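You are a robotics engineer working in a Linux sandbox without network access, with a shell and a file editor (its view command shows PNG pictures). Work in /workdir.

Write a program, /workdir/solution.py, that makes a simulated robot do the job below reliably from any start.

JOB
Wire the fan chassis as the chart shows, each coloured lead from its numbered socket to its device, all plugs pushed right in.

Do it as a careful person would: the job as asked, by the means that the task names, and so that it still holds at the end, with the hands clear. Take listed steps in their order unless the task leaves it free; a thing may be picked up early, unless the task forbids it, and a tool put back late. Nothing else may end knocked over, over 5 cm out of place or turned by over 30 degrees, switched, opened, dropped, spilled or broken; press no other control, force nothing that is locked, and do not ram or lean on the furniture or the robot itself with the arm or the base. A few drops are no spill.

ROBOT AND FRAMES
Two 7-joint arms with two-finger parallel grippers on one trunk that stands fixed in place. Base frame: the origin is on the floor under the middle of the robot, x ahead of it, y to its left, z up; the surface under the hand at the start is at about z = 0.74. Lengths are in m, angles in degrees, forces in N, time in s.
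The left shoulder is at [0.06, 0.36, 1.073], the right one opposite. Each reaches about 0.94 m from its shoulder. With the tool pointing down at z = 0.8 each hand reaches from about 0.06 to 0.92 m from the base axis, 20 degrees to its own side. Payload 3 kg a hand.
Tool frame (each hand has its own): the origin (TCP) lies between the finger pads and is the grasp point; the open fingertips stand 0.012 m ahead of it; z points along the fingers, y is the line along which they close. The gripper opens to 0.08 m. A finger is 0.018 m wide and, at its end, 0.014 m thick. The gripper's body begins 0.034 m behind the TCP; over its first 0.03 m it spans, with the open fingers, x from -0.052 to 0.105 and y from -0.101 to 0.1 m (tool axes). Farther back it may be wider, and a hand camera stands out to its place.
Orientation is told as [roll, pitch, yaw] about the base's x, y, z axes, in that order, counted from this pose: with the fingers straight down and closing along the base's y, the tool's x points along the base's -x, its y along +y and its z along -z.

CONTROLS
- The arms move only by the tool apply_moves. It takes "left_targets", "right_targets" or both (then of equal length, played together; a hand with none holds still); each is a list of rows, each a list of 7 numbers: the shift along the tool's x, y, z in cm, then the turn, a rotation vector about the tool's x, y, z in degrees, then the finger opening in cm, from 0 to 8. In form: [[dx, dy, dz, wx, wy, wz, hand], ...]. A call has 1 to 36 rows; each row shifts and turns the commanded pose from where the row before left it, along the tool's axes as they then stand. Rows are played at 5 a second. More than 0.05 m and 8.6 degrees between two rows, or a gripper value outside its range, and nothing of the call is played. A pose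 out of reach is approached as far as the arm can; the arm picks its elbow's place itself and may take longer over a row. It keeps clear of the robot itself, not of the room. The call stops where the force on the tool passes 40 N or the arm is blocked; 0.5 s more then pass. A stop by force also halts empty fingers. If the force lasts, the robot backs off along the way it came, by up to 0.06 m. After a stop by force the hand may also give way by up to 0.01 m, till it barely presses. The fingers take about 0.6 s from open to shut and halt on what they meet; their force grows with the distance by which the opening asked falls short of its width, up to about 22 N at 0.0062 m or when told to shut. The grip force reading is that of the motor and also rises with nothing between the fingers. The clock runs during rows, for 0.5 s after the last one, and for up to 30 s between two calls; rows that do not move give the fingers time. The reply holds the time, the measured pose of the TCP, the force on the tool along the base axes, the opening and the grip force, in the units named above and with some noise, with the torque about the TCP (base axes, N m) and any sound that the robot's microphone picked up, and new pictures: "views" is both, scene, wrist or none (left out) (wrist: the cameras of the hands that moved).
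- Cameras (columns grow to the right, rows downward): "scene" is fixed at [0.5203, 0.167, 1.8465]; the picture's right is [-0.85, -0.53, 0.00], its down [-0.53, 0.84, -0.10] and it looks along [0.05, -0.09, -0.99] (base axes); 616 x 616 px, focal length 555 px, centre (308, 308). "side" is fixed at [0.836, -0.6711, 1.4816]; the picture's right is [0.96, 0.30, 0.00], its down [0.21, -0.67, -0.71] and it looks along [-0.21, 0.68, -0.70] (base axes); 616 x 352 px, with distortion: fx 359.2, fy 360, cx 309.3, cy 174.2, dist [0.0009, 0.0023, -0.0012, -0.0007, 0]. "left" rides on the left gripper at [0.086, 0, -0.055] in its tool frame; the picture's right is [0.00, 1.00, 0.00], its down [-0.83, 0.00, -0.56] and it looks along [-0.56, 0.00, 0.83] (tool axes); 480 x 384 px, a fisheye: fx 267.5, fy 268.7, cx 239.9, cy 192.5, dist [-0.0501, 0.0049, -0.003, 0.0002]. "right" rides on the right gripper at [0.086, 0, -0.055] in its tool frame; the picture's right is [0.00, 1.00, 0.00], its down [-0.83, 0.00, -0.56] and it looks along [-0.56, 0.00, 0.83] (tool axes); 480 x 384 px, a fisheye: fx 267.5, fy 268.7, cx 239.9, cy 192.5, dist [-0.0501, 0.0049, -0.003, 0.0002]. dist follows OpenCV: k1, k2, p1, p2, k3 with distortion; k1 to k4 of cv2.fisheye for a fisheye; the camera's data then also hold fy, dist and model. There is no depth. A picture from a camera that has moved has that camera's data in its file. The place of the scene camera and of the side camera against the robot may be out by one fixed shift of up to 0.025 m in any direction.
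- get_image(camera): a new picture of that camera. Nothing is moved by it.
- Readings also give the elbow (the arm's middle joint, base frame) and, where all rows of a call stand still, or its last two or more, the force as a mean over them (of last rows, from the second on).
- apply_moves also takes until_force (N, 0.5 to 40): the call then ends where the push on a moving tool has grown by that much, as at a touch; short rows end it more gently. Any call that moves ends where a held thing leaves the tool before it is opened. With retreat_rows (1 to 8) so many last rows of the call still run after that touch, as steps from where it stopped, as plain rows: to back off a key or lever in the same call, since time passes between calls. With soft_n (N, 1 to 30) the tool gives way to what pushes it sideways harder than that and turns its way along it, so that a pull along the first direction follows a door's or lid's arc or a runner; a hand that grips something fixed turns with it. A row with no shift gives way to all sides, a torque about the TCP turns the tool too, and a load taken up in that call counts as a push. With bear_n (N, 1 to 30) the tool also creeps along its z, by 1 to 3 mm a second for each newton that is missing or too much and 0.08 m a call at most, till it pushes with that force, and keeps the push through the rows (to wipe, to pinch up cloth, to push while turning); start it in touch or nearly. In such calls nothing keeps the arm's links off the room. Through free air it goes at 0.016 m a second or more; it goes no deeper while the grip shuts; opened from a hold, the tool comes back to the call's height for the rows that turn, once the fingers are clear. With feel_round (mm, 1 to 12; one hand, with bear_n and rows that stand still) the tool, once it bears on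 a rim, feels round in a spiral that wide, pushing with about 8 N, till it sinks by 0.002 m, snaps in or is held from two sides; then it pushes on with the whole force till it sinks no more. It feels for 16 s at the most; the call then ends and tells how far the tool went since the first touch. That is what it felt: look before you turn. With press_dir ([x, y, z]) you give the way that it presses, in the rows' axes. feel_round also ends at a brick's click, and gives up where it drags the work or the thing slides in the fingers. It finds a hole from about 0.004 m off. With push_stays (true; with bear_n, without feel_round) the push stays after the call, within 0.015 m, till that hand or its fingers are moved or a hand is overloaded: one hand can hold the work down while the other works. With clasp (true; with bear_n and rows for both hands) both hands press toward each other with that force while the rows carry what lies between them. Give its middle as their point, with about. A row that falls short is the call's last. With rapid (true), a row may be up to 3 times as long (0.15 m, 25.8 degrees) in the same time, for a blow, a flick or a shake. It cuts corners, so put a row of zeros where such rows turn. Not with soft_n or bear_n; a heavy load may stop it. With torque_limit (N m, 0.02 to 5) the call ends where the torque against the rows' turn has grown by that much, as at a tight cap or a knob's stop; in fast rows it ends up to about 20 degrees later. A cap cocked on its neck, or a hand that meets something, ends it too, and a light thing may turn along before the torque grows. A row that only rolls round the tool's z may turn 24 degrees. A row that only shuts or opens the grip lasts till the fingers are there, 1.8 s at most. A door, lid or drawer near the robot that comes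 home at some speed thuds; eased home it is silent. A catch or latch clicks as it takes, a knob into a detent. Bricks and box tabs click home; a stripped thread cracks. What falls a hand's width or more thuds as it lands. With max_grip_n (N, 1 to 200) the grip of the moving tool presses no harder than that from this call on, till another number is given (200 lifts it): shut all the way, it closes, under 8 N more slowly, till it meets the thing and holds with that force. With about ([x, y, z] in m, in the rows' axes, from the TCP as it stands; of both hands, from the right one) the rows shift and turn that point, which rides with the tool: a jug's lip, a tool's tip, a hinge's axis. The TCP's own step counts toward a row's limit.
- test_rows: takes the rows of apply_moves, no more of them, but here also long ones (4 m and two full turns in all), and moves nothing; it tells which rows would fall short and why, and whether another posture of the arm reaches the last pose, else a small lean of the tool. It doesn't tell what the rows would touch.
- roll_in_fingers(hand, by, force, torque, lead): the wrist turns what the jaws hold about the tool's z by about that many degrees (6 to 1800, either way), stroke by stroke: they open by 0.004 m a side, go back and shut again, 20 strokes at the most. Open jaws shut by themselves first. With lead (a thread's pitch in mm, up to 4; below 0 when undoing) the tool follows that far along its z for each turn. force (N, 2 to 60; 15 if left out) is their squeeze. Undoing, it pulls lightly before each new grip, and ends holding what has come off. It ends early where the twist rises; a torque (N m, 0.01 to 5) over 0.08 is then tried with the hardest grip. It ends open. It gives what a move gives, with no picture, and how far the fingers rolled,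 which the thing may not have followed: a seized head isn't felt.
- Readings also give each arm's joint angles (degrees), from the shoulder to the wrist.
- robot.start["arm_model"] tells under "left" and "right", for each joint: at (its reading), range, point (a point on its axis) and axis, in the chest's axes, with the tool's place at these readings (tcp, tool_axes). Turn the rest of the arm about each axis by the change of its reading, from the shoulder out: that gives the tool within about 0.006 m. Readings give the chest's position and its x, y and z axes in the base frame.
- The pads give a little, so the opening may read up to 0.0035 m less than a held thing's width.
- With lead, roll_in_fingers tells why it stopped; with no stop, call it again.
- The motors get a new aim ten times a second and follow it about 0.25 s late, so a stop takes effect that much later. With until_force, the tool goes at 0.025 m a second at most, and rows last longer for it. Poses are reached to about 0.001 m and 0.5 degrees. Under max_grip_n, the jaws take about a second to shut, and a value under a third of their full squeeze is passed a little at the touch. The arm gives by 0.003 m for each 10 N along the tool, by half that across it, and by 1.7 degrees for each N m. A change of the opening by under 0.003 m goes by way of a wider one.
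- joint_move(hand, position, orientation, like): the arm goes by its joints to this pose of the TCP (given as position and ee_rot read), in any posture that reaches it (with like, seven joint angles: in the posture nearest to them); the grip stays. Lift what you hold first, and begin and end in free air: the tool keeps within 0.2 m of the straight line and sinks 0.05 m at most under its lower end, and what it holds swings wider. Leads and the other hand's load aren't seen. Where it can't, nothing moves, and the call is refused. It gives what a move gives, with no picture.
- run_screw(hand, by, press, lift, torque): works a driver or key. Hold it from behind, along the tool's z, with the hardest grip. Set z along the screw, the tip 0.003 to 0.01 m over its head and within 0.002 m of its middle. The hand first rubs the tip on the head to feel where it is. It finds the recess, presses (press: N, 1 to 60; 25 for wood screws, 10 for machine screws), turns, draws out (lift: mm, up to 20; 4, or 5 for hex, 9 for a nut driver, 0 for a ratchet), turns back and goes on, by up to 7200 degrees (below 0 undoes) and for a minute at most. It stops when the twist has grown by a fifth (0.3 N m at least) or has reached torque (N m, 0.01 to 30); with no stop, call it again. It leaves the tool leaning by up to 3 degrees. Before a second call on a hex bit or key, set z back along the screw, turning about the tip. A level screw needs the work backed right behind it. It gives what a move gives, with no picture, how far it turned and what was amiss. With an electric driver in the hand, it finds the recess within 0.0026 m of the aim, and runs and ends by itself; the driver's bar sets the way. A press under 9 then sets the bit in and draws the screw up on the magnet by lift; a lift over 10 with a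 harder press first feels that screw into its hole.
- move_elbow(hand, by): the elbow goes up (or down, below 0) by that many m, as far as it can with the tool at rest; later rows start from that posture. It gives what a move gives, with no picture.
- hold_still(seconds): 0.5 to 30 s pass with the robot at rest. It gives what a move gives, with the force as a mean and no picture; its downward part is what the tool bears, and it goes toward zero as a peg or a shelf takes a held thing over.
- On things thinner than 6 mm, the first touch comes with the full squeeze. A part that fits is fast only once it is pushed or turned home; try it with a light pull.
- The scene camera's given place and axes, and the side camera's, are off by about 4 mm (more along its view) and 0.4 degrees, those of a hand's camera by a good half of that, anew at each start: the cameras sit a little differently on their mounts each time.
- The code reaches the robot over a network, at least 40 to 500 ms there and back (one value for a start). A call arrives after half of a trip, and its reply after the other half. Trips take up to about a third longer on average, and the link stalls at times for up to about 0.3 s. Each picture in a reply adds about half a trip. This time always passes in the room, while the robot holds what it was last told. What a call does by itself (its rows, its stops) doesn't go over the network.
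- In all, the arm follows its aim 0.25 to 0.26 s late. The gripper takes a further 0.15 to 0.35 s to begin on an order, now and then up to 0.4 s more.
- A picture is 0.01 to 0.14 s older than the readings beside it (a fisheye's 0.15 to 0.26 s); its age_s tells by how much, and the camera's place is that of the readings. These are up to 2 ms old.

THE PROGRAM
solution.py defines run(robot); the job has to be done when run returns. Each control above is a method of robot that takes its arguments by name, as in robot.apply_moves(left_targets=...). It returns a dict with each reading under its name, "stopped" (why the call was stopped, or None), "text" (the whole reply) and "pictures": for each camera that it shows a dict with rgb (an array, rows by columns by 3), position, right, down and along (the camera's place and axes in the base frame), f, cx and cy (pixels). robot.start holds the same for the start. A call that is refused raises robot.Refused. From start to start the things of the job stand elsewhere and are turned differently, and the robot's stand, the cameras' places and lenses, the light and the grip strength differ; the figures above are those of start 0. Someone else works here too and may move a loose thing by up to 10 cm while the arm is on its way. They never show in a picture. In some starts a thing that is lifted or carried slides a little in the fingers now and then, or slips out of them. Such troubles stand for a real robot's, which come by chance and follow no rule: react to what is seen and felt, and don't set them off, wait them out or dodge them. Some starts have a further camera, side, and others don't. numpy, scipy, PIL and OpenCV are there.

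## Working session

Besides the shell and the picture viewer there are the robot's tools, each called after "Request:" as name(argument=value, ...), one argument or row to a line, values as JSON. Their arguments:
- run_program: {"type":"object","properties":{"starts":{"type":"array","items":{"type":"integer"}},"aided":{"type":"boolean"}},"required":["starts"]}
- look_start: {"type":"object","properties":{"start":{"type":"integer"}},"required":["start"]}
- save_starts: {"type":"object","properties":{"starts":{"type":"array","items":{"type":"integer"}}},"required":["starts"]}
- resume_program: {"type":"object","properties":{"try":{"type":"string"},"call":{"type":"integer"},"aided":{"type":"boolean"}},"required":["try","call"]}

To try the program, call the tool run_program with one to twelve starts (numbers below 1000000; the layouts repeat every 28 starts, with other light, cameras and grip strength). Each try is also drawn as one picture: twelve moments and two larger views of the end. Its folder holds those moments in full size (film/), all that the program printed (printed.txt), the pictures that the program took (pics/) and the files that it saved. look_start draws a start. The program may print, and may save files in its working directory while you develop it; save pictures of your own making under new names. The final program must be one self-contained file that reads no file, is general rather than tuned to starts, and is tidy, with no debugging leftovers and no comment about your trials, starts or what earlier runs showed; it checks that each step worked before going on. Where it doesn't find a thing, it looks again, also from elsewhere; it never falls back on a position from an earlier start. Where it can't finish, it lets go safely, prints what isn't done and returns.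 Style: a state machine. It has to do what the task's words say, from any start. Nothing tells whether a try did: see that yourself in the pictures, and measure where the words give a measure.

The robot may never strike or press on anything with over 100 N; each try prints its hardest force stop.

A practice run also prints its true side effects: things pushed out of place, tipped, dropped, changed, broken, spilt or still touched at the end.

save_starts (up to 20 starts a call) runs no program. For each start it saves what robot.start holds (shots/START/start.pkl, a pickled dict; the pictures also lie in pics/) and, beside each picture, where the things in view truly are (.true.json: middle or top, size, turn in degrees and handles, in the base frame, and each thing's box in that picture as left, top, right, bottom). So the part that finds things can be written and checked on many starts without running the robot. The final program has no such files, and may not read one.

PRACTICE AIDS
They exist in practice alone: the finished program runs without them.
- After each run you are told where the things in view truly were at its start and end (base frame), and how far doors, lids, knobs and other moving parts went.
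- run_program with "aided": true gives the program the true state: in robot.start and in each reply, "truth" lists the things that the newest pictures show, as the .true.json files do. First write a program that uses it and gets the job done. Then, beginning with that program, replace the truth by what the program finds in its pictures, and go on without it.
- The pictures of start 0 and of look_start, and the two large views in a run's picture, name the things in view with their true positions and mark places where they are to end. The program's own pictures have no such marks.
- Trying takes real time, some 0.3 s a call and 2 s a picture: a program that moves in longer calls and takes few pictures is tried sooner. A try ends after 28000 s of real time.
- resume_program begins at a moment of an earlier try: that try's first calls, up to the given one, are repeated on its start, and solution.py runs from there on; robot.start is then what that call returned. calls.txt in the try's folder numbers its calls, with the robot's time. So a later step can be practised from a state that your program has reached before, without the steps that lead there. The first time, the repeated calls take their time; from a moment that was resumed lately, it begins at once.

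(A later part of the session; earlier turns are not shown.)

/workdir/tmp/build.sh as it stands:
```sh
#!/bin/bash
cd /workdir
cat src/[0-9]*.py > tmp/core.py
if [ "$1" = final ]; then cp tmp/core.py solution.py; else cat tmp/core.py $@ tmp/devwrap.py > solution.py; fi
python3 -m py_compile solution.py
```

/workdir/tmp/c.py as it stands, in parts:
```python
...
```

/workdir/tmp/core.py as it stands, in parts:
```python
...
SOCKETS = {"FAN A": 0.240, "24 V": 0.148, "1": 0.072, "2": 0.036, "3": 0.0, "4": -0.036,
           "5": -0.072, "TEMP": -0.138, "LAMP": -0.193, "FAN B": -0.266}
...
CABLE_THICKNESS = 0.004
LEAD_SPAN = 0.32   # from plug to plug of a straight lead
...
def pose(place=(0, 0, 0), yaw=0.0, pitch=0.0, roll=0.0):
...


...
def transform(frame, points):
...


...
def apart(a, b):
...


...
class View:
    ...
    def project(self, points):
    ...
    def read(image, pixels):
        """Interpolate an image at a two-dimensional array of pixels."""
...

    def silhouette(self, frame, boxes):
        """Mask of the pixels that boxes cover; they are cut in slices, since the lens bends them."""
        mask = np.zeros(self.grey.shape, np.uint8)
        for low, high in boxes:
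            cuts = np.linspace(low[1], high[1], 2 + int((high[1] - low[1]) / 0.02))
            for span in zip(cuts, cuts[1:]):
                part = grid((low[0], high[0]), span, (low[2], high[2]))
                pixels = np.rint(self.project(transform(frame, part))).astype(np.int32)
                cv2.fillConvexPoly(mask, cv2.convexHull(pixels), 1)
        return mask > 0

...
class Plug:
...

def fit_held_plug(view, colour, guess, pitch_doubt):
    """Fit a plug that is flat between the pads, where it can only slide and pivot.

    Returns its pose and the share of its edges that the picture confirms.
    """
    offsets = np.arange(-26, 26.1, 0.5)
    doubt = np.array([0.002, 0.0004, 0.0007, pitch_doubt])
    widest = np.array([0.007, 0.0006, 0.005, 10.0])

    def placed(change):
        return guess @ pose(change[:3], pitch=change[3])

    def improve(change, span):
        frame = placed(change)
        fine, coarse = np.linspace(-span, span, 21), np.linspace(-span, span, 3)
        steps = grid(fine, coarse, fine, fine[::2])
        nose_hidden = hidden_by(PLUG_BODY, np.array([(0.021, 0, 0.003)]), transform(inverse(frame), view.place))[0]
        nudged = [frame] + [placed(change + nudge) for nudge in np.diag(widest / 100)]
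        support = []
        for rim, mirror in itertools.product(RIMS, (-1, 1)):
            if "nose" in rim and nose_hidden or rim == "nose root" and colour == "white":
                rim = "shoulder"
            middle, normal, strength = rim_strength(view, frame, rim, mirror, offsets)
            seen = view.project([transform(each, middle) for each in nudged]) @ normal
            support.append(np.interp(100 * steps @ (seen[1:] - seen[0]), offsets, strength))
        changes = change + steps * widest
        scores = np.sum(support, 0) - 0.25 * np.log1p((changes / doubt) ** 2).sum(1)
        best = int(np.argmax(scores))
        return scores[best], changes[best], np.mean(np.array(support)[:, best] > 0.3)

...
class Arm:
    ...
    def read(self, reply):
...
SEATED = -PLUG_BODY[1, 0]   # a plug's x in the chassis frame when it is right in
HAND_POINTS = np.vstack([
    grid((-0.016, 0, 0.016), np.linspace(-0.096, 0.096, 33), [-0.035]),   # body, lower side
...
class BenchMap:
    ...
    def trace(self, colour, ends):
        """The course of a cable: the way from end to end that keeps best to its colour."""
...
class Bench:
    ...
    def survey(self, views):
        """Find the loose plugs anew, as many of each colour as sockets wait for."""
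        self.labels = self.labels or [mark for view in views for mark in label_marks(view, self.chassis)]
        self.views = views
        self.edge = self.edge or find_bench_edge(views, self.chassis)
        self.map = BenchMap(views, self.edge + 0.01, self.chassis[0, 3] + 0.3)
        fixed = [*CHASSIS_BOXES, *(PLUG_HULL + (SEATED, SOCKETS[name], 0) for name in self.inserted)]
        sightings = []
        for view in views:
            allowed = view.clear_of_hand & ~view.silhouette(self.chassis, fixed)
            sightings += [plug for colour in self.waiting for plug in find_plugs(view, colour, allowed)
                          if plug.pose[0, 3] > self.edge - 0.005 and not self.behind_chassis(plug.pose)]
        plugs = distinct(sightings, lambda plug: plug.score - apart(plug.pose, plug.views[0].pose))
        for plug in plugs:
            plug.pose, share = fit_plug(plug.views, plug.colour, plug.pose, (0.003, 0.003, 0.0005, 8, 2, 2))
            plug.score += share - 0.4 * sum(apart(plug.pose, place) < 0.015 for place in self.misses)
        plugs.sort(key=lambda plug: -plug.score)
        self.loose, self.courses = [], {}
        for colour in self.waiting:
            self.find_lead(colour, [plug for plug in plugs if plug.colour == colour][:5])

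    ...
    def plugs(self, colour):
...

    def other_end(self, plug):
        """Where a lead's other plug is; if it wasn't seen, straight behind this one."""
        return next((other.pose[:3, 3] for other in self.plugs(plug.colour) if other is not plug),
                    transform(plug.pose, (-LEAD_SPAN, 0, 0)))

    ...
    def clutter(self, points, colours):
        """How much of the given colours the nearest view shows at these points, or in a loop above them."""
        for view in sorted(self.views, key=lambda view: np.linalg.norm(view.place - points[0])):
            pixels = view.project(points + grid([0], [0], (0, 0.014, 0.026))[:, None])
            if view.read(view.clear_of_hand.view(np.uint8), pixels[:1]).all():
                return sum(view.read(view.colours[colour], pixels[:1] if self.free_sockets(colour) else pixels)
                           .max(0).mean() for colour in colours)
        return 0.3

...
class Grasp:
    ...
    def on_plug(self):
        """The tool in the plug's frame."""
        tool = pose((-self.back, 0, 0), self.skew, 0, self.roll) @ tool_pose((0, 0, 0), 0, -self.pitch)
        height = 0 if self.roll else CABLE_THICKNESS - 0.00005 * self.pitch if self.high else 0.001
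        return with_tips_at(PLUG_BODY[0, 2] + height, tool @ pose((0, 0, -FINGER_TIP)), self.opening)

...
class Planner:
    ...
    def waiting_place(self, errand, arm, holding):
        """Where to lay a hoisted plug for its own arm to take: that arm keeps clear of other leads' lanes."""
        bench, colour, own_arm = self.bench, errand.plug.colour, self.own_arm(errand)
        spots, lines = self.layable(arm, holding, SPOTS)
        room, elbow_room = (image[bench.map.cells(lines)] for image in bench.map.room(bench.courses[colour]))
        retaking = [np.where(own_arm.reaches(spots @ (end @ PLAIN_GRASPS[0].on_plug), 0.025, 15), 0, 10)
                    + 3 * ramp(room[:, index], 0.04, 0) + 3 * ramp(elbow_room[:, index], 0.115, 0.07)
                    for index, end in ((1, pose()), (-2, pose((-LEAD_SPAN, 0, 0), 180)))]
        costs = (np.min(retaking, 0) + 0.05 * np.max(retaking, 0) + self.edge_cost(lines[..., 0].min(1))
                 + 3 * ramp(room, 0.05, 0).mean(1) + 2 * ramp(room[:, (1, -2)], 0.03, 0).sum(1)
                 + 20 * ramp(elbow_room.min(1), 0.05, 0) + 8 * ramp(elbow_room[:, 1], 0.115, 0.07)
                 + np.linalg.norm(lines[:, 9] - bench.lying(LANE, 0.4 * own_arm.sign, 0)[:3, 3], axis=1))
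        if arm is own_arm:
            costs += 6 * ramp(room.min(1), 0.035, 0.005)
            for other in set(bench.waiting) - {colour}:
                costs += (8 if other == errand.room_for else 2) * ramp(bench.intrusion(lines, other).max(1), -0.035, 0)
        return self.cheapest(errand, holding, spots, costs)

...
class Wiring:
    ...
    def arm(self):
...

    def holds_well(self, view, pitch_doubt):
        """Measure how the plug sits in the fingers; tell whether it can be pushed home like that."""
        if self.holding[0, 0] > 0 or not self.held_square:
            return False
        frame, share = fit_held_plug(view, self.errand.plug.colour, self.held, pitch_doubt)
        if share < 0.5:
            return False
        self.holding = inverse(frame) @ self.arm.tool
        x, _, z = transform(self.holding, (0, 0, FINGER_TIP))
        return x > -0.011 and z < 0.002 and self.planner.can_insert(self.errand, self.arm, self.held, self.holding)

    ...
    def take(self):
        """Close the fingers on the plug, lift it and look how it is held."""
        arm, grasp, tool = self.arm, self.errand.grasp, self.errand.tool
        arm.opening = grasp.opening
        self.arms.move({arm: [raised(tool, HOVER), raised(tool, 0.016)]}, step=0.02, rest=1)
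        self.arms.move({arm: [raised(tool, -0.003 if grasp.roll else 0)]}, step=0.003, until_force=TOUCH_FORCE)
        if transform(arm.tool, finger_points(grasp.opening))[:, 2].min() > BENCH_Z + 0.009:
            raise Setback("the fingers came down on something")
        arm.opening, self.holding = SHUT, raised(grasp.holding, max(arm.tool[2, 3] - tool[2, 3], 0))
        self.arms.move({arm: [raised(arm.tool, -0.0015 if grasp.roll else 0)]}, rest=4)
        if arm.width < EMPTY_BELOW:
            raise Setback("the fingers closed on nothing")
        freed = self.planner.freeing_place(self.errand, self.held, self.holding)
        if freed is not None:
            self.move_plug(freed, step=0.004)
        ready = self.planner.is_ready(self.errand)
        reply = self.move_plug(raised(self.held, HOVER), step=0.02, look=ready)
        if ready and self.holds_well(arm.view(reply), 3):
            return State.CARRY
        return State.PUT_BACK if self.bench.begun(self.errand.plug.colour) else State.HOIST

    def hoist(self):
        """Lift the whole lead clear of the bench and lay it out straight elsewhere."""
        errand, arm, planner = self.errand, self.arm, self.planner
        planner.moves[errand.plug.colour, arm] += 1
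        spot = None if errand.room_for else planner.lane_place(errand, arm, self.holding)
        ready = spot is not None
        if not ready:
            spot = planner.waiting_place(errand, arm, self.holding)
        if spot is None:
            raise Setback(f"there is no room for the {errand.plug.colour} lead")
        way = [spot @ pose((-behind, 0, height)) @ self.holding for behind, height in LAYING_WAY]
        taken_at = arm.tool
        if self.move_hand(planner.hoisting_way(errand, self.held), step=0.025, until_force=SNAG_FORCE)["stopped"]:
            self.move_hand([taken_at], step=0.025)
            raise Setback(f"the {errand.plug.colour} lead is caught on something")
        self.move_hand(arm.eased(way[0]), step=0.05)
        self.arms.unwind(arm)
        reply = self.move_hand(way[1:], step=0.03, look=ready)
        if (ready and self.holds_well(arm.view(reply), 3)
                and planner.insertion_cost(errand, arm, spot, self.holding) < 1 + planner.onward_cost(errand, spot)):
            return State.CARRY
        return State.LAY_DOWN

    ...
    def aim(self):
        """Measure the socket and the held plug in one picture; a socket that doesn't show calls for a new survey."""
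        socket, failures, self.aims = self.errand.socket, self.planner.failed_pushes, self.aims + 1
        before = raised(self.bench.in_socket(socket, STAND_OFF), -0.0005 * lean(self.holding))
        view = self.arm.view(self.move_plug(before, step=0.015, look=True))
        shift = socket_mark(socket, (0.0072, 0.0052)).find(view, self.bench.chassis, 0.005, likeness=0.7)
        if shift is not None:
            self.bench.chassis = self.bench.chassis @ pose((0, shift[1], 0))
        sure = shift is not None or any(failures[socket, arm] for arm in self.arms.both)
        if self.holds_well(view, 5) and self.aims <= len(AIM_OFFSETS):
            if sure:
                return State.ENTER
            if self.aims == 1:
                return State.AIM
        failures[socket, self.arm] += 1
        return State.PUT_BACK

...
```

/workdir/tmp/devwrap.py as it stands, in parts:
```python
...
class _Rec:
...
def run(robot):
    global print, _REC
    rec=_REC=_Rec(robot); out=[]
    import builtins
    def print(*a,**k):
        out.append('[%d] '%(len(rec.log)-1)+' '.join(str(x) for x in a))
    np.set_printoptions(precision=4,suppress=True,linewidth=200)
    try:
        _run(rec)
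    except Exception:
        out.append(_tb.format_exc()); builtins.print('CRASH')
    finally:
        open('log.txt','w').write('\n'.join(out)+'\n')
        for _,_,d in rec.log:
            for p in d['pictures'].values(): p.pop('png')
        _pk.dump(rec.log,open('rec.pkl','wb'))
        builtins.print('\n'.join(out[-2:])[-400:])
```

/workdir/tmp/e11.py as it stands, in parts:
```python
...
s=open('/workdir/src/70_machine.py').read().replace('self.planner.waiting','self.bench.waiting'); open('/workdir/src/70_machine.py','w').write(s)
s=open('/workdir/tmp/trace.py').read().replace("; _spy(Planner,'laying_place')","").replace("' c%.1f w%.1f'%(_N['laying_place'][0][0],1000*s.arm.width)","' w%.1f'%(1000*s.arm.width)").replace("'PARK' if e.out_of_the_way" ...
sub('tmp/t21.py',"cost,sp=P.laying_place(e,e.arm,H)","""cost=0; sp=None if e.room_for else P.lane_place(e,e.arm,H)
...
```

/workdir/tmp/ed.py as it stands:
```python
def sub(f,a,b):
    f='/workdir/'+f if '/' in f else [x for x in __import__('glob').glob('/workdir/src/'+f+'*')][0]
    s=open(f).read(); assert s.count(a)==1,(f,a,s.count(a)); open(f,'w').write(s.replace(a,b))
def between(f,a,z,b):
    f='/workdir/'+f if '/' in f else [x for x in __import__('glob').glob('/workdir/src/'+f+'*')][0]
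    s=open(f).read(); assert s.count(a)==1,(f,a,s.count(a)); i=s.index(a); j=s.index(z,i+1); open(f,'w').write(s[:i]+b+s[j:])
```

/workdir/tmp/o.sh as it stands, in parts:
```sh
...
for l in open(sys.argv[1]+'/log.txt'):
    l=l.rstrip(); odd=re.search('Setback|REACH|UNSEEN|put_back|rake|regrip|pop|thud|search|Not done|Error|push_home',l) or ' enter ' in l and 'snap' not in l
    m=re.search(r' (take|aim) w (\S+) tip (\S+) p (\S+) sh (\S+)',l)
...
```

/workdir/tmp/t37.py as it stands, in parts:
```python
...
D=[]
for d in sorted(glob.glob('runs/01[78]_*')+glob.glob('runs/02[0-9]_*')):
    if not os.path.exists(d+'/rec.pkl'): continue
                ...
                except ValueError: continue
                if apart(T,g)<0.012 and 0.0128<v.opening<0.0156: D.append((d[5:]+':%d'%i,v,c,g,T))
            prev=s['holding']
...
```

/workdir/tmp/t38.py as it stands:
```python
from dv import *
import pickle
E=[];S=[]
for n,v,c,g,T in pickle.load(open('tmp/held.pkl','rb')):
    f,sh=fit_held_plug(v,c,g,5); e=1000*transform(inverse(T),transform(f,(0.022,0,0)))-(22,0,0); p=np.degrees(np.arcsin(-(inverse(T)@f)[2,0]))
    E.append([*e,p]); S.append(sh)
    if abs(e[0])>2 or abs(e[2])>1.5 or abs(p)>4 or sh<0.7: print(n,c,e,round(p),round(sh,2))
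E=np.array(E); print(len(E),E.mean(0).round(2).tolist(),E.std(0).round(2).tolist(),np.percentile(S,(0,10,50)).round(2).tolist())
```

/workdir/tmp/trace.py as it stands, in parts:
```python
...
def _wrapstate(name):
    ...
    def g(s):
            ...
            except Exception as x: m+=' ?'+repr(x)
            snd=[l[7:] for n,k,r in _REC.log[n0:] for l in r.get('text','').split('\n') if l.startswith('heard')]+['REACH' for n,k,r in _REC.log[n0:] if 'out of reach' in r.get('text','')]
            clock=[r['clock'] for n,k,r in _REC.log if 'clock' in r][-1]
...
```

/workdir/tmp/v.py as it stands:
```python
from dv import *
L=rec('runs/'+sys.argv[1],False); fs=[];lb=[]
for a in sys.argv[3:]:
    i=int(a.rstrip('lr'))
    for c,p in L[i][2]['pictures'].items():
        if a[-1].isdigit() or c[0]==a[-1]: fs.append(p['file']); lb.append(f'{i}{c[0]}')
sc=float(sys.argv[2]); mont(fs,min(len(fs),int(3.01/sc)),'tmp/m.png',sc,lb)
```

View /workdir/tmp/m.png

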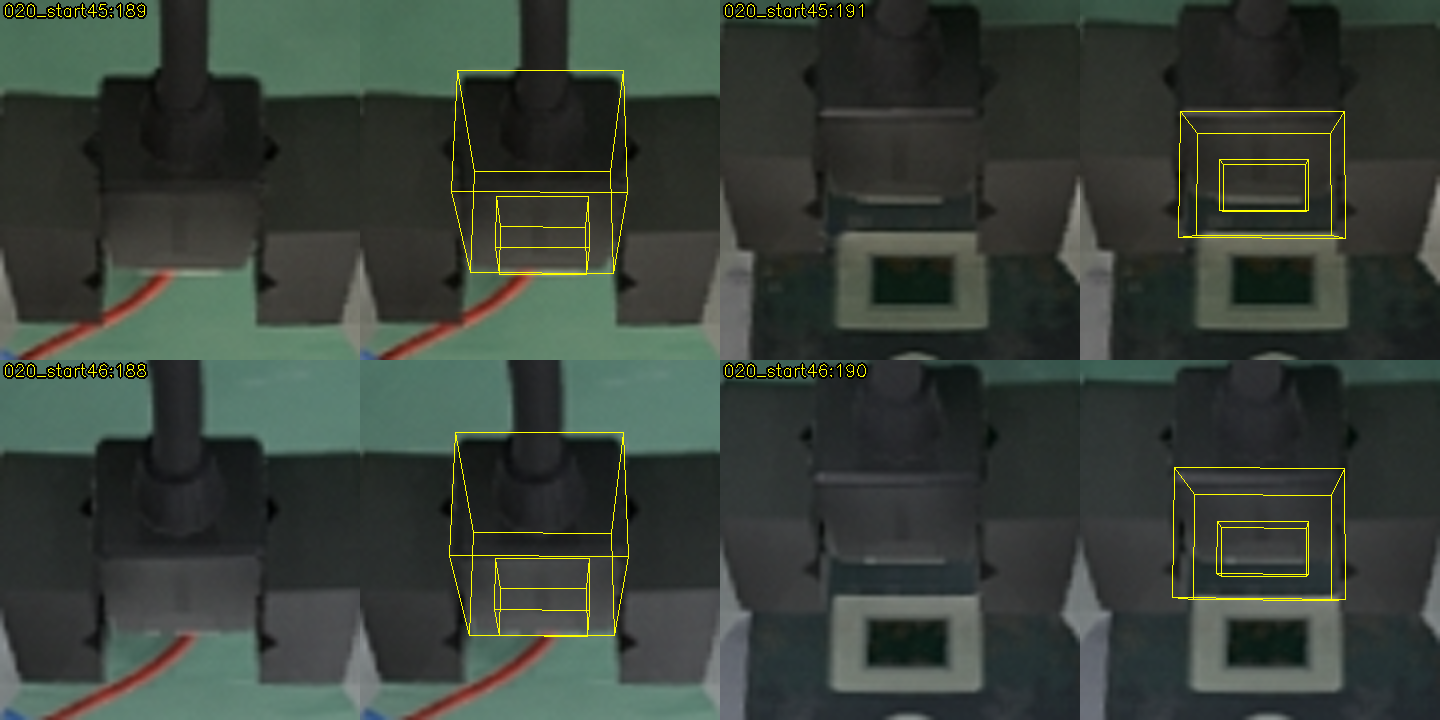

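```bash
cd /workdir && grep "^\[\(9[6-9]\|10[0-9]\|11[0-3]\)\] " runs/020_start48/log.txt | cut -c1-170; python3 tmp/c.py 020_start48 101 108 | cut -c1-120; python3 tmp/c.py 018_start8 393 397 | cut -c1-120; python3 tmp/t37.py; python3 tmp/t38.py | tail -12; python3 tmp/v.py 020_start48 1.2 102l 106l
```

```text
[100] 313s(2) survey 682.5,60.4 5.72 red:15,52,92(1.9) red:13,20,-91(1.9) blu:8,71,119(1.9) blu:-7,44,-69(1.8) bla:19,12,-97(1.7) bla:11,43,85(1.7) in 4 red>black:0.4
[100] 313s(0) choose red 15,52,92->for black left p8 r0 s0 b1 y4.5 h1 cost 5.9 err -0.8,-1.7,-0.1 -0 t90
[102] 318s(0) approach red 15,52,93->for black left p8 r0 s0 b1 y4.5 h0 cost 4.6 err -1.0,-0.3,-0.0 1 t90
[107] 329s(0) take w 14.3 tip -1.0,0.0,-3.7 p 8 sh -1.00 F 0,-0,-1 err -31.5,-2.4,61.9 1 t90
[111] 361s(1) hoist 14,51,-90 w14.3
101 l 13 [-150.  528.  141.] [-0.  0. 92.] w59.7 [0.6 0.1 0.3] 
101 r 13 [-199. -519.  257.] [-0. -8.  0.] w79.7 [ 0.3 -0.7  0.4] 
102 l 4 [-150.  528.   72.] [ 0.  0. 92.] w59.7 [ 0.9 -0.3  0.3]  left
103 l 6 [-153.  514.   31.] [ 0. -8. 93.] w23.8 [-0.5  0.9 -0.7] 
104 l 6 [-150.  513.   14.] [-0. -8. 93.] w23.7 [-0.3  0.9  0.6] stopped in row 6 (left hand): the force on the tool pas
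105 l 5 [-149.  513.   14.] [-0. -8. 93.] w14.3 [0.4 0.1 0.5] 
106 l 8 [-148.  483.   15.] [-0. -8. 93.] w14.3 [-0.6  0.1 -0.1] 
107 l 4 [-148.  482.   76.] [-0. -8. 93.] w14.3 [ 0.3 -0.1 -1.3] 
108 l 19 [-137.  274.  412.] [-0. -8. 67.] w14.3 [ 0.1 -0.2  0. ] 
393 r 6 [-134. -317.   31.] [  -0.   -8. -163.] w24.0 [ 0.3 -1.2  0.3] 
394 r 6 [-136. -318.   14.] [  -0.   -8. -163.] w24.0 [ 0.6 -0.8  0.4] 
395 r 5 [-136. -318.   14.] [  -0.   -8. -163.] w11.2 [ 0.4  0.5 -1.1] 
396 r 4 [-109. -309.   16.] [   0.   -7. -163.] w11.2 [-0.3 -0.1 -0.8] stopped in row 4 (right hand): the force on the t
397 r 13 [-111. -303.   81.] [  55.   -4. -169.] w11.2 [-0.6 -0.3  0.2] 
192
017_start5:75 blue [-2.4  0.4  0.4] 1 0.93
018_start12:200 blue [ 2.  -0.2 -1.4] -1 0.93
018_start12:231 black [ 2.6  0.6 -0.7] -2 0.79
018_start3:103 blue [ 2.2  0.  -0.2] -2 0.86
018_start6:61 red [1.8 0.1 1.5] -6 0.79
018_start6:190 yellow [ 1.6 -0.5  0.8] -4 0.79
020_start36:111 white [-2.4 -0.4 -0.1] 2 1.0
020_start45:191 black [ 6.2  0.4 -1.3] 16 0.86
020_start46:190 black [ 5.8 -0.5 -1.2] 15 0.79
020_start47:123 blue [ 2.1 -0.5 -0.4] -2 0.86
020_start48:185 blue [ 2.2  0.6 -0. ] -2 0.79
192 [0.16, -0.05, -0.31, -0.36] [1.18, 0.4, 0.59, 2.07] [0.71, 0.86, 1.0]
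```

View /workdir/tmp/m.png

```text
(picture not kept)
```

```bash
cd /workdir && cat > tmp/e15.py <<'EOF'
from ed import *
sub('30','''def fit_held_plug(view, colour, guess, pitch_doubt):
    """Fit a plug that is flat between the pads, where it can only slide and pivot.
''','''def fit_held_plug(view, colour, guess, headroom):
    """Fit a plug that is flat between the pads; it may have slid and pivoted, but hardly sits over `headroom` higher.
''')
sub('30','''0.0007, pitch_doubt])''','''0.0007, 4.0])''')
sub('30','''        scores = np.sum(support, 0) - 0.25 * np.log1p((changes / doubt) ** 2).sum(1)
''','''        scores = (np.sum(support, 0) - 0.25 * np.log1p((changes / doubt) ** 2).sum(1)
                  - (np.maximum(changes[:, 2] - headroom, 0) / 0.001) ** 2)
''')
sub('70','''def holds_well(self, view, pitch_doubt):''','''def holds_well(self, view, headroom=CABLE_THICKNESS):''')
sub('70','''self.held, pitch_doubt)''','''self.held, headroom)''')
sub('70','''        if ready and self.holds_well(arm.view(reply), 3):''','''        if ready and self.holds_well(arm.view(reply)):''')
sub('70','''        if (ready and self.holds_well(arm.view(reply), 3)
''','''        errand = self.errand = replace(errand, plug=self.bench.laid_out(errand.plug.colour, spot))
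        if (ready and self.holds_well(arm.view(reply))
''')
sub('70','''self.holds_well(view, 5)''','''self.holds_well(view, 0.001)''')
sub('50','''    def other_end(self, plug):''','''    def laid_out(self, colour, spot):
        """Note that a lead now lies straight behind a plug in the given spot; return that plug."""
        ends = [Plug(colour, spot @ end, 1.0) for end in (pose(), FAR_END)]
        self.loose = [plug for plug in self.loose if plug.colour != colour] + ends
        return ends[0]

    def other_end(self, plug):''')
sub('50','''HAND_POINTS =''','''FAR_END = pose((-LEAD_SPAN, 0, 0), 180)   # one plug of a straight lead in the frame of the other
HAND_POINTS =''')
sub('60','''(-2, pose((-LEAD_SPAN, 0, 0), 180)))''','''(-2, FAR_END))''')
sub('50','''for place in self.misses)
''','''for place in self.misses)
            plug.views.clear()
''')
sub('50','''        for view in sorted(self.views, key=lambda view: np.linalg.norm(view.place - points[0])):
''','''        colours = [colour for colour in colours if LEAD_SPAN + 0.05 > np.min(
            sum(np.linalg.norm(points - plug.pose[:3, 3], axis=1) for plug in self.plugs(colour)))]
        for view in sorted(self.views, key=lambda view: np.linalg.norm(view.place - points[0])):
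''')
sub('50','''"""How much of the given colours the nearest view shows at these points, or in a loop above them."""''','''"""How much the nearest view shows at these points, or in a loop above them, of leads that can reach there."""''')
sub('60','''if self.high else 0.001
''','''if self.high else 0.0016
''')
EOF
python3 tmp/e15.py; tmp/build.sh tmp/trace.py; sed -i 's/fit_held_plug(v,c,g,5)/fit_held_plug(v,c,g@pose((-X\/1000,0,-Z\/1000),pitch=-P),0.001)/; s/^E=\[\];S=\[\]/E=[];S=[];X,Z,P=map(float,sys.argv[1:4]) if len(sys.argv)>1 else (0,0,0)/; s/abs(e\[0\])>2 or/abs(e[0])>3 or/' tmp/t38.py; (python3 tmp/t38.py; python3 tmp/t38.py 0 -2 8 | tail -6) > tmp/a.txt & (python3 tmp/t38.py -4 0 0 | tail -6;  python3 tmp/t38.py -1 -1 -10 | tail -6) > tmp/b.txt; wait; cat tmp/a.txt tmp/b.txt
python3 - <<'EOF'
s=open('/workdir/tmp/devwrap.py').read()
s=s.replace("builtins.print('\\n'.join(out[-2:])[-400:])","import resource; builtins.print('\\n'.join(l for l in out[-3:] if 'finish' not in l and 'enter' not in l)[-400:],'%d MB'%(resource.getrusage(resource.RUSAGE_SELF).ru_maxrss/1024))")
open('/workdir/tmp/devwrap.py','w').write(s)
s=open('/workdir/tmp/trace.py').read()
s=s.replace("+['REACH' for","+['FORCESTOP' for n,k,r in _REC.log[n0:] if 'its limit' in (r.get('stopped') or '')]+['REACH' for")
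open('/workdir/tmp/trace.py','w').write(s)
EOF
sed -i 's/Setback|REACH/Setback|FORCESTOP|REACH/' tmp/o.sh; tmp/build.sh tmp/trace.py
```

```text
017_start3:300 black [1.9 0.1 2.4] -7 0.71
017_start4:228 blue [ 2.2 -0.5  1.4] -5 0.79
018_start6:190 yellow [ 1.6 -0.5  0.8] -4 0.79
020_start46:190 black [ 1.8 -0.3  6.1] -16 0.71
192 [0.1, -0.05, -0.26, -0.65] [1.01, 0.4, 0.69, 1.6] [0.71, 0.86, 1.0]
018_start8:128 white [-3.  -0.5  0.4] 1 1.0
020_start36:94 blue [ 1.6 -0.6 -1.7] -1 0.93
020_start45:191 black [-1.5 -0.   7. ] -14 0.71
020_start46:155 yellow [-3.2  0.  -0.1] 2 1.0
020_start46:190 black [ 0.2 -0.4  6.4] -15 0.64
192 [-0.88, -0.04, 0.19, -0.34] [1.1, 0.4, 1.15, 2.45] [0.57, 0.86, 1.0]
018_start11:210 black [ 3.1 -0.3 -1.3] -3 0.86
018_start6:61 red [12.9  0.3 -7.1] 18 0.71
018_start6:190 yellow [ 2.3 -0.5  0.6] -4 0.71
020_start46:190 black [ 2.8 -0.3  6. ] -18 0.64
020_start48:216 black [ 1.8  0.  -1.5] -2 0.57
192 [0.59, -0.06, -0.46, -0.47] [1.83, 0.41, 1.04, 2.66] [0.57, 0.79, 1.0]
018_start6:61 red [1.3 0.1 1.6] -6 0.79
018_start8:128 white [-3.4 -0.5  0.4] 1 1.0
020_start45:191 black [-0.6  0.1  6.8] -15 0.64
020_start46:190 black [ 0.8 -0.3  6.4] -16 0.64
020_start48:216 black [ 0.9 -0.6 -1.1] -1 0.64
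192 [-0.55, -0.04, -0.08, 0.01] [1.15, 0.4, 0.98, 2.49] [0.64, 0.86, 1.0]
```

```bash
cd /workdir; cat > tmp/e16.py <<'EOF'
from ed import *
sub('10','''    def silhouette(self, frame, boxes):''','''    def blank_from(self, point):
        """Smear over the picture from a point's row downward."""
        row = int(np.clip(self.project(point)[1], 0, len(self.rgb) - 1))
        self.rgb[row:] = self.rgb[row]

    def silhouette(self, frame, boxes):''')
sub('70','''        sure = shift is not None or''','''        view.blank_from(transform(self.bench.chassis, (0, SOCKETS[socket], -0.009)))   # its rim looks like a nose
        sure = shift is not None or''')
sub('tmp/t37.py','''                if apart(T,g)''','''                if d>'runs/020': v.blank_from(transform(s['chassis'],(0,SOCKETS[s['errand'][2]],-0.009)))
                if apart(T,g)''')
sub('tmp/t37.py',"glob.glob('runs/01[78]_*')+","")
EOF
python3 tmp/e16.py; tmp/build.sh tmp/trace.py; python3 tmp/t37.py; (python3 tmp/t38.py; python3 tmp/t38.py 0 -2 8 | tail -6) > tmp/a.txt & (python3 tmp/t38.py -4 0 0 | tail -6;  python3 tmp/t38.py -1 -1 -10 | tail -6) > tmp/b.txt; wait; cat tmp/a.txt tmp/b.txt
```

```text
73
020_start46:190 black [ 1.3 -0.4 -1. ] -1 0.64
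73 [-0.05, -0.05, -0.21, -0.48] [0.94, 0.36, 0.5, 0.84] [0.64, 0.86, 1.0]
020_start36:94 blue [ 1.6 -0.6 -1.7] -1 0.93
020_start46:155 yellow [-3.2  0.  -0.1] 2 1.0
020_start46:190 black [ 1.2 -0.4 -0.9] -1 0.64
73 [-0.97, -0.03, 0.1, 0.03] [1.07, 0.37, 0.57, 0.83] [0.64, 0.86, 1.0]
020_start46:190 black [ 1.2 -0.4 -0.9] -1 0.64
020_start48:216 black [ 1.8  0.  -1.5] -2 0.57
73 [0.22, -0.06, -0.3, -0.56] [1.02, 0.37, 0.53, 0.81] [0.57, 0.86, 1.0]
020_start48:216 black [ 0.9 -0.6 -1.1] -1 0.64
73 [-0.69, -0.03, -0.02, -0.0] [1.02, 0.36, 0.55, 0.82] [0.64, 0.86, 1.0]
```

Request:
run_program(
  starts=[42,49,50,51,52,53,54,55],
  aided=true,
)

```text
start 42: the program ran to its end; ended at 791 s after 252 calls; force stops 0; side effects: none; picture: runs/021_start42/film.png
truly, at the start (base frame, m): red lead middle [0.68, 0.199, 0.743]; red plug middle [0.68, 0.36, 0.746], turned 0.0 degrees; red plug middle [0.679, 0.038, 0.746], turned 180.0 degrees; blue lead middle [0.644, -0.107, 0.743]; blue plug middle [0.606, 0.049, 0.746], turned 14.0 degrees; blue plug middle [0.683, -0.263, 0.746], turned -166.0 degrees; white lead middle [0.707, -0.274, 0.743]; white plug middle [0.691, -0.113, 0.746], turned 6.0 degrees; white plug middle [0.722, -0.434, 0.746], turned -174.0 degrees; yellow lead middle [0.751, 0.176, 0.743]; yellow plug middle [0.777, 0.335, 0.746], turned -9.0 degrees; yellow plug middle [0.718, 0.019, 0.746], turned 168.0 degrees; black lead middle [0.73, 0.283, 0.743]; black plug middle [0.727, 0.443, 0.746], turned 2.0 degrees; black plug middle [0.725, 0.121, 0.746], turned 177.0 degrees
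truly, at the end (base frame, m): red lead middle [0.708, 0.108, 0.76]; red plug middle [0.789, 0.075, 0.78], turned -94.0 degrees; red plug middle [0.794, 0.151, 0.78], turned -94.0 degrees; blue lead middle [0.725, 0.149, 0.768]; blue plug middle [0.8, 0.243, 0.78], turned -93.0 degrees; blue plug middle [0.787, 0.039, 0.78], turned -94.0 degrees; white lead middle [0.702, -0.067, 0.76]; white plug middle [0.785, 0.004, 0.78], turned -94.0 degrees; white plug middle [0.776, -0.134, 0.78], turned -94.0 degrees; yellow lead middle [0.703, -0.101, 0.759]; yellow plug middle [0.773, -0.189, 0.78], turned -94.0 degrees; yellow plug middle [0.782, -0.032, 0.78], turned -93.0 degrees; black lead middle [0.705, -0.163, 0.762]; black plug middle [0.768, -0.262, 0.78], turned -94.0 degrees; black plug middle [0.78, -0.068, 0.78], turned -93.0 degrees; fan chassis middle [0.85, -0.011, 0.787], turned -94.0 degrees
[252] 791s(1) inspect -3.5 -4.0 -3.8 -5.9 -4.2 -4.1 -3.9 -3.7 -3.6 -3.7 300 MB

start 49: the program ran to its end; ended at 612 s after 158 calls; force stops 0; side effects: none; picture: runs/021_start49/film.png
truly, at the start (base frame, m): red lead middle [0.545, 0.383, 0.743]; red plug middle [0.549, 0.544, 0.746], turned -1.0 degrees; red plug middle [0.537, 0.222, 0.746], turned 177.0 degrees; blue lead middle [0.57, -0.121, 0.743]; blue plug middle [0.599, 0.037, 0.746], turned -9.0 degrees; blue plug middle [0.524, -0.272, 0.746], turned 156.0 degrees; white lead middle [0.562, -0.266, 0.743]; white plug middle [0.609, -0.112, 0.746], turned -17.0 degrees; white plug middle [0.516, -0.421, 0.746], turned 163.0 degrees; yellow lead middle [0.55, 0.217, 0.743]; yellow plug middle [0.562, 0.378, 0.746], turned -3.0 degrees; yellow plug middle [0.54,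 0.056, 0.746], turned 177.0 degrees; black lead middle [0.465, 0.329, 0.743]; black plug middle [0.441, 0.488, 0.746], turned 9.0 degrees; black plug middle [0.489, 0.17, 0.746], turned -172.0 degrees; fan chassis middle [0.737, 0.142, 0.787], turned -83.0 degrees
truly, at the end (base frame, m): red lead middle [0.575, 0.233, 0.761]; red plug middle [0.661, 0.216, 0.78], turned -83.0 degrees; red plug middle [0.652, 0.292, 0.78], turned -83.0 degrees; blue lead middle [0.57, -0.121, 0.743]; blue plug middle [0.599, 0.037, 0.746], turned -9.0 degrees; blue plug middle [0.524, -0.272, 0.746], turned 156.0 degrees; white lead middle [0.562, -0.266, 0.743]; white plug middle [0.609, -0.112, 0.746], turned -17.0 degrees; white plug middle [0.516, -0.421, 0.746], turned 163.0 degrees; yellow lead middle [0.709, -0.477, 0.744]; yellow plug middle [0.815, -0.598, 0.746], turned -138.0 degrees; yellow plug middle [0.607, -0.353, 0.747], turned 38.0 degrees; black lead middle [0.684, -0.56, 0.743]; black plug middle [0.779, -0.69, 0.746], turned -143.0 degrees; black plug middle [0.588, -0.432, 0.747], turned 38.0 degrees
[158] Not done: the black lead isn't right in socket 5.
[158] Not done: the black lead isn't right in socket FAN B. 312 MB

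start 50: the program ran to its end; ended at 767 s after 236 calls; force stops 0; side effects: none; picture: runs/021_start50/film.png
truly, at the start (base frame, m): red lead middle [0.626, 0.38, 0.743]; red plug middle [0.672, 0.533, 0.746], turned -14.0 degrees; red plug middle [0.584, 0.226, 0.746], turned 168.0 degrees; blue lead middle [0.678, -0.118, 0.743]; blue plug middle [0.652, 0.041, 0.746], turned 9.0 degrees; blue plug middle [0.703, -0.277, 0.746], turned -170.0 degrees; white lead middle [0.707, -0.182, 0.743]; white plug middle [0.687, -0.022, 0.746], turned 7.0 degrees; white plug middle [0.725, -0.342, 0.746], turned -177.0 degrees; yellow lead middle [0.717, 0.287, 0.743]; yellow plug middle [0.718, 0.448, 0.746], turned 0.0 degrees; yellow plug middle [0.716, 0.126, 0.746], turned 180.0 degrees; black lead middle [0.644, 0.342, 0.744]; black plug middle [0.63, 0.502, 0.746], turned 9.0 degrees; black plug middle [0.634, 0.182, 0.746], turned 170.0 degrees
truly, at the end (base frame, m): red lead middle [0.678, 0.217, 0.761]; red plug middle [0.764, 0.261, 0.78], turned -93.0 degrees; red plug middle [0.76, 0.185, 0.78], turned -92.0 degrees; blue lead middle [0.694, 0.259, 0.77]; blue plug middle [0.758, 0.15, 0.78], turned -94.0 degrees; blue plug middle [0.769, 0.353, 0.78], turned -93.0 degrees; white lead middle [0.674, 0.042, 0.76]; white plug middle [0.75, -0.025, 0.78], turned -93.0 degrees; white plug middle [0.757, 0.113, 0.78], turned -93.0 degrees; yellow lead middle [0.674, 0.008, 0.764]; yellow plug middle [0.747, -0.079, 0.78], turned -93.0 degrees; yellow plug middle [0.755, 0.078, 0.78], turned -93.0 degrees; black lead middle [0.677, -0.053, 0.77]; black plug middle [0.743, -0.152, 0.78], turned -93.0 degrees; black plug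 middle [0.753, 0.042, 0.78], turned -93.0 degrees; fan chassis middle [0.823, 0.1, 0.787], turned -93.0 degrees
[236] 767s(1) inspect -2.5 -2.8 -3.0 -2.8 -2.3 -2.6 -2.7 -3.1 -2.7 -3.8 293 MB

start 51: the program ran to its end; ended at 715 s after 237 calls; force stops 0; side effects: none; picture: runs/021_start51/film.png
truly, at the start (base frame, m): red lead middle [0.614, 0.447, 0.743]; red plug middle [0.586, 0.606, 0.746], turned 7.0 degrees; red plug middle [0.651, 0.29, 0.746], turned -169.0 degrees; blue lead middle [0.632, -0.162, 0.743]; blue plug middle [0.634, -0.005, 0.746], turned -11.0 degrees; blue plug middle [0.651, -0.32, 0.746], turned -174.0 degrees; white lead middle [0.578, -0.051, 0.743]; white plug middle [0.634, 0.1, 0.746], turned -21.0 degrees; white plug middle [0.522, -0.202, 0.746], turned 160.0 degrees; yellow lead middle [0.603, 0.31, 0.744]; yellow plug middle [0.655, 0.46, 0.746], turned -28.0 degrees; yellow plug middle [0.596, 0.151, 0.746], turned -173.0 degrees; black lead middle [0.497, 0.328, 0.743]; black plug middle [0.479, 0.488, 0.746], turned 7.0 degrees; black plug middle [0.516, 0.168, 0.746], turned -173.0 degrees; fan chassis middle [0.779, 0.095, 0.787], turned -99.0 degrees
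truly, at the end (base frame, m): red lead middle [0.647, 0.228, 0.761]; red plug middle [0.737, 0.261, 0.78], turned -99.0 degrees; red plug middle [0.726, 0.186, 0.78], turned -99.0 degrees; blue lead middle [0.668, 0.266, 0.769]; blue plug middle [0.72, 0.151, 0.78], turned -99.0 degrees; blue plug middle [0.751, 0.351, 0.78], turned -98.0 degrees; white lead middle [0.626, 0.05, 0.76]; white plug middle [0.694, -0.022, 0.78], turned -99.0 degrees; white plug middle [0.715, 0.115, 0.78], turned -99.0 degrees; yellow lead middle [0.622, 0.019, 0.763]; yellow plug middle [0.686, -0.076, 0.78], turned -99.0 degrees; yellow plug middle [0.709, 0.079, 0.78], turned -99.0 degrees; black lead middle [0.619, -0.044, 0.767]; black plug middle [0.704, 0.044, 0.78], turned -99.0 degrees; black plug middle [0.675, -0.149, 0.78], turned -99.0 degrees; fan chassis middle [0.779, 0.095, 0.787], turned -99.0 degrees
[237] 715s(0) inspect -2.1 -2.0 -1.7 -1.3 -1.4 -1.5 -1.5 -1.3 -1.4 -2.8 308 MB

start 52: the program ran to its end; ended at 651 s after 205 calls; force stops 0; side effects: none; picture: runs/021_start52/film.png
truly, at the start (base frame, m): red lead middle [0.574, 0.173, 0.743]; red plug middle [0.534, 0.329, 0.746], turned 14.0 degrees; red plug middle [0.613, 0.017, 0.746], turned -166.0 degrees; blue lead middle [0.567, -0.163, 0.743]; blue plug middle [0.561, -0.002, 0.746], turned 2.0 degrees; blue plug middle [0.572, -0.324, 0.746], turned -178.0 degrees; white lead middle [0.494, -0.136, 0.743]; white plug middle [0.495, 0.025, 0.746], turned 0.0 degrees; white plug middle [0.494, -0.297, 0.746], turned 180.0 degrees; yellow lead middle [0.636, 0.202, 0.743]; yellow plug middle [0.613, 0.361, 0.746], turned 8.0 degrees; yellow plug middle [0.659, 0.042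, 0.746], turned -172.0 degrees; black lead middle [0.656, 0.334, 0.743]; black plug middle [0.676, 0.494, 0.746], turned -7.0 degrees; black plug middle [0.628, 0.176, 0.746], turned 166.0 degrees; fan chassis middle [0.777, 0.083, 0.787], turned -85.0 degrees
truly, at the end (base frame, m): red lead middle [0.618, 0.178, 0.76]; red plug middle [0.703, 0.158, 0.78], turned -84.0 degrees; red plug middle [0.696, 0.234, 0.78], turned -85.0 degrees; blue lead middle [0.627, 0.222, 0.769]; blue plug middle [0.687, 0.326, 0.78], turned -84.0 degrees; blue plug middle [0.706, 0.123, 0.78], turned -85.0 degrees; white lead middle [0.639, 0.004, 0.76]; white plug middle [0.709, 0.087, 0.78], turned -85.0 degrees; white plug middle [0.722, -0.051, 0.78], turned -85.0 degrees; yellow lead middle [0.644, -0.028, 0.761]; yellow plug middle [0.713, 0.051, 0.78], turned -85.0 degrees; yellow plug middle [0.727, -0.105, 0.78], turned -85.0 degrees; black lead middle [0.656, -0.09, 0.766]; black plug middle [0.734, -0.178, 0.781], turned -84.0 degrees; black plug middle [0.716, 0.015, 0.78], turned -85.0 degrees; fan chassis middle [0.777, 0.083, 0.787], turned -85.0 degrees
[205] 651s(1) inspect -1.7 -2.3 -1.9 -2.3 -2.8 -0.9 -1.0 -0.6 -0.9 -1.3 306 MB

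start 53: the program ran to its end; ended at 689 s after 222 calls; force stops 0; side effects: none; picture: runs/021_start53/film.png
truly, at the start (base frame, m): red lead middle [0.629, 0.303, 0.744]; red plug middle [0.669, 0.458, 0.746], turned -12.0 degrees; red plug middle [0.587, 0.147, 0.746], turned 166.0 degrees; blue lead middle [0.579, -0.198, 0.744]; blue plug middle [0.564, -0.038, 0.746], turned 6.0 degrees; blue plug middle [0.591, -0.358, 0.746], turned -176.0 degrees; white lead middle [0.576, -0.183, 0.743]; white plug middle [0.613, -0.027, 0.746], turned -13.0 degrees; white plug middle [0.542, -0.339, 0.746], turned 169.0 degrees; yellow lead middle [0.671, 0.18, 0.743]; yellow plug middle [0.699, 0.336, 0.746], turned -17.0 degrees; yellow plug middle [0.667, 0.019, 0.746], turned -179.0 degrees; black lead middle [0.601, 0.241, 0.743]; black plug middle [0.572, 0.399, 0.746], turned -2.0 degrees; black plug middle [0.641, 0.086, 0.746], turned -174.0 degrees; fan chassis middle [0.788, -0.005, 0.787], turned -89.0 degrees
truly, at the end (base frame, m): red lead middle [0.638, 0.102, 0.76]; red plug middle [0.721, 0.076, 0.78], turned -89.0 degrees; red plug middle [0.719, 0.152, 0.78], turned -89.0 degrees; blue lead middle [0.651, 0.145, 0.768]; blue plug middle [0.718, 0.244, 0.78], turned -89.0 degrees; blue plug middle [0.721, 0.04, 0.78], turned -89.0 degrees; white lead middle [0.644, -0.073, 0.761]; white plug middle [0.721, 0.004, 0.78], turned -88.0 degrees; white plug middle [0.724, -0.134, 0.78], turned -89.0 degrees; yellow lead middle [0.647, -0.106, 0.761]; yellow plug middle [0.722, -0.032, 0.78], turned -89.0 degrees; yellow plug middle [0.725, -0.189, 0.78], turned -90.0 degrees; black lead middle [0.654, -0.168,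 0.765]; black plug middle [0.726, -0.262, 0.78], turned -90.0 degrees; black plug middle [0.723, -0.068, 0.78], turned -88.0 degrees; fan chassis middle [0.788, -0.005, 0.787], turned -89.0 degrees
[222] 690s(1) inspect -1.9 -1.8 -2.6 -2.1 -2.1 -2.4 -2.0 -2.2 -1.9 -2.6 306 MB

start 54: the program ran to its end; ended at 761 s after 231 calls; force stops 0; side effects: none; picture: runs/021_start54/film.png
truly, at the start (base frame, m): red lead middle [0.495, 0.388, 0.744]; red plug middle [0.501, 0.548, 0.746], turned -1.0 degrees; red plug middle [0.499, 0.229, 0.746], turned -174.0 degrees; blue lead middle [0.598, -0.254, 0.743]; blue plug middle [0.545, -0.102, 0.746], turned 19.0 degrees; blue plug middle [0.651, -0.406, 0.746], turned -161.0 degrees; white lead middle [0.509, -0.2, 0.743]; white plug middle [0.468, -0.044, 0.746], turned 15.0 degrees; white plug middle [0.55, -0.355, 0.746], turned -165.0 degrees; yellow lead middle [0.552, 0.233, 0.743]; yellow plug middle [0.577, 0.392, 0.746], turned -9.0 degrees; yellow plug middle [0.527, 0.074, 0.746], turned 171.0 degrees; black lead middle [0.47, 0.3, 0.744]; black plug middle [0.461, 0.458, 0.746], turned 14.0 degrees; black plug middle [0.446, 0.141, 0.746], turned 167.0 degrees; fan chassis middle [0.701, 0.115, 0.787], turned -97.0 degrees
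truly, at the end (base frame, m): red lead middle [0.568, 0.242, 0.76]; red plug middle [0.646, 0.205, 0.78], turned -97.0 degrees; red plug middle [0.656, 0.28, 0.78], turned -98.0 degrees; blue lead middle [0.586, 0.282, 0.77]; blue plug middle [0.667, 0.371, 0.78], turned -97.0 degrees; blue plug middle [0.641, 0.169, 0.78], turned -98.0 degrees; white lead middle [0.549, 0.068, 0.76]; white plug middle [0.619, -0.004, 0.78], turned -97.0 degrees; white plug middle [0.637, 0.134, 0.78], turned -97.0 degrees; yellow lead middle [0.547, 0.035, 0.762]; yellow plug middle [0.612, -0.058, 0.78], turned -97.0 degrees; yellow plug middle [0.632, 0.098, 0.78], turned -97.0 degrees; black lead middle [0.545, -0.028, 0.766]; black plug middle [0.626, 0.062, 0.78], turned -96.0 degrees; black plug middle [0.603, -0.131, 0.78], turned -97.0 degrees; fan chassis middle [0.702, 0.115, 0.787], turned -97.0 degrees
[231] 761s(1) inspect -0.6 -1.4 -1.5 -1.6 -0.7 -1.3 -0.9 -1.1 -0.2 -3.1 298 MB

start 55: the program ran to its end; ended at 765 s after 222 calls; force stops 0; side effects: none; picture: runs/021_start55/film.png
truly, at the start (base frame, m): red lead middle [0.624, 0.419, 0.743]; red plug middle [0.6, 0.578, 0.746], turned -4.0 degrees; red plug middle [0.678, 0.268, 0.746], turned -161.0 degrees; blue lead middle [0.48, 0.012, 0.743]; blue plug middle [0.482, 0.173, 0.746], turned -1.0 degrees; blue plug middle [0.477, -0.149, 0.746], turned 179.0 degrees; white lead middle [0.599, -0.069, 0.743]; white plug middle [0.558, 0.087, 0.746], turned 15.0 degrees; white plug middle [0.64, -0.225, 0.746], turned -165.0 degrees; yellow lead middle [0.681, 0.31, 0.743]; yellow plug middle [0.674, 0.471, 0.746], turned 1.0 degrees; yellow plug middle [0.682, 0.15, 0.746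], turned 178.0 degrees; black lead middle [0.626, 0.353, 0.744]; black plug middle [0.635, 0.513, 0.746], turned -4.0 degrees; black plug middle [0.633, 0.193, 0.746], turned -170.0 degrees; fan chassis middle [0.799, 0.091, 0.787], turned -96.0 degrees
truly, at the end (base frame, m): red lead middle [0.661, 0.214, 0.76]; red plug middle [0.741, 0.179, 0.78], turned -95.0 degrees; red plug middle [0.749, 0.255, 0.78], turned -96.0 degrees; blue lead middle [0.679, 0.255, 0.769]; blue plug middle [0.758, 0.346, 0.78], turned -95.0 degrees; blue plug middle [0.737, 0.143, 0.78], turned -96.0 degrees; white lead middle [0.65, 0.037, 0.759]; white plug middle [0.734, 0.107, 0.78], turned -96.0 degrees; white plug middle [0.72, -0.03, 0.78], turned -95.0 degrees; yellow lead middle [0.648, 0.006, 0.76]; yellow plug middle [0.715, -0.085, 0.78], turned -96.0 degrees; yellow plug middle [0.73, 0.072, 0.78], turned -95.0 degrees; black lead middle [0.646, -0.056, 0.769]; black plug middle [0.707, -0.157, 0.78], turned -96.0 degrees; black plug middle [0.727, 0.036, 0.78], turned -95.0 degrees; fan chassis middle [0.799, 0.091, 0.787], turned -96.0 degrees
[222] 765s(1) inspect -2.2 -2.2 -2.4 -2.3 -3.3 -0.6 -1.1 -1.2 -1.2 -0.9 311 MB
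```

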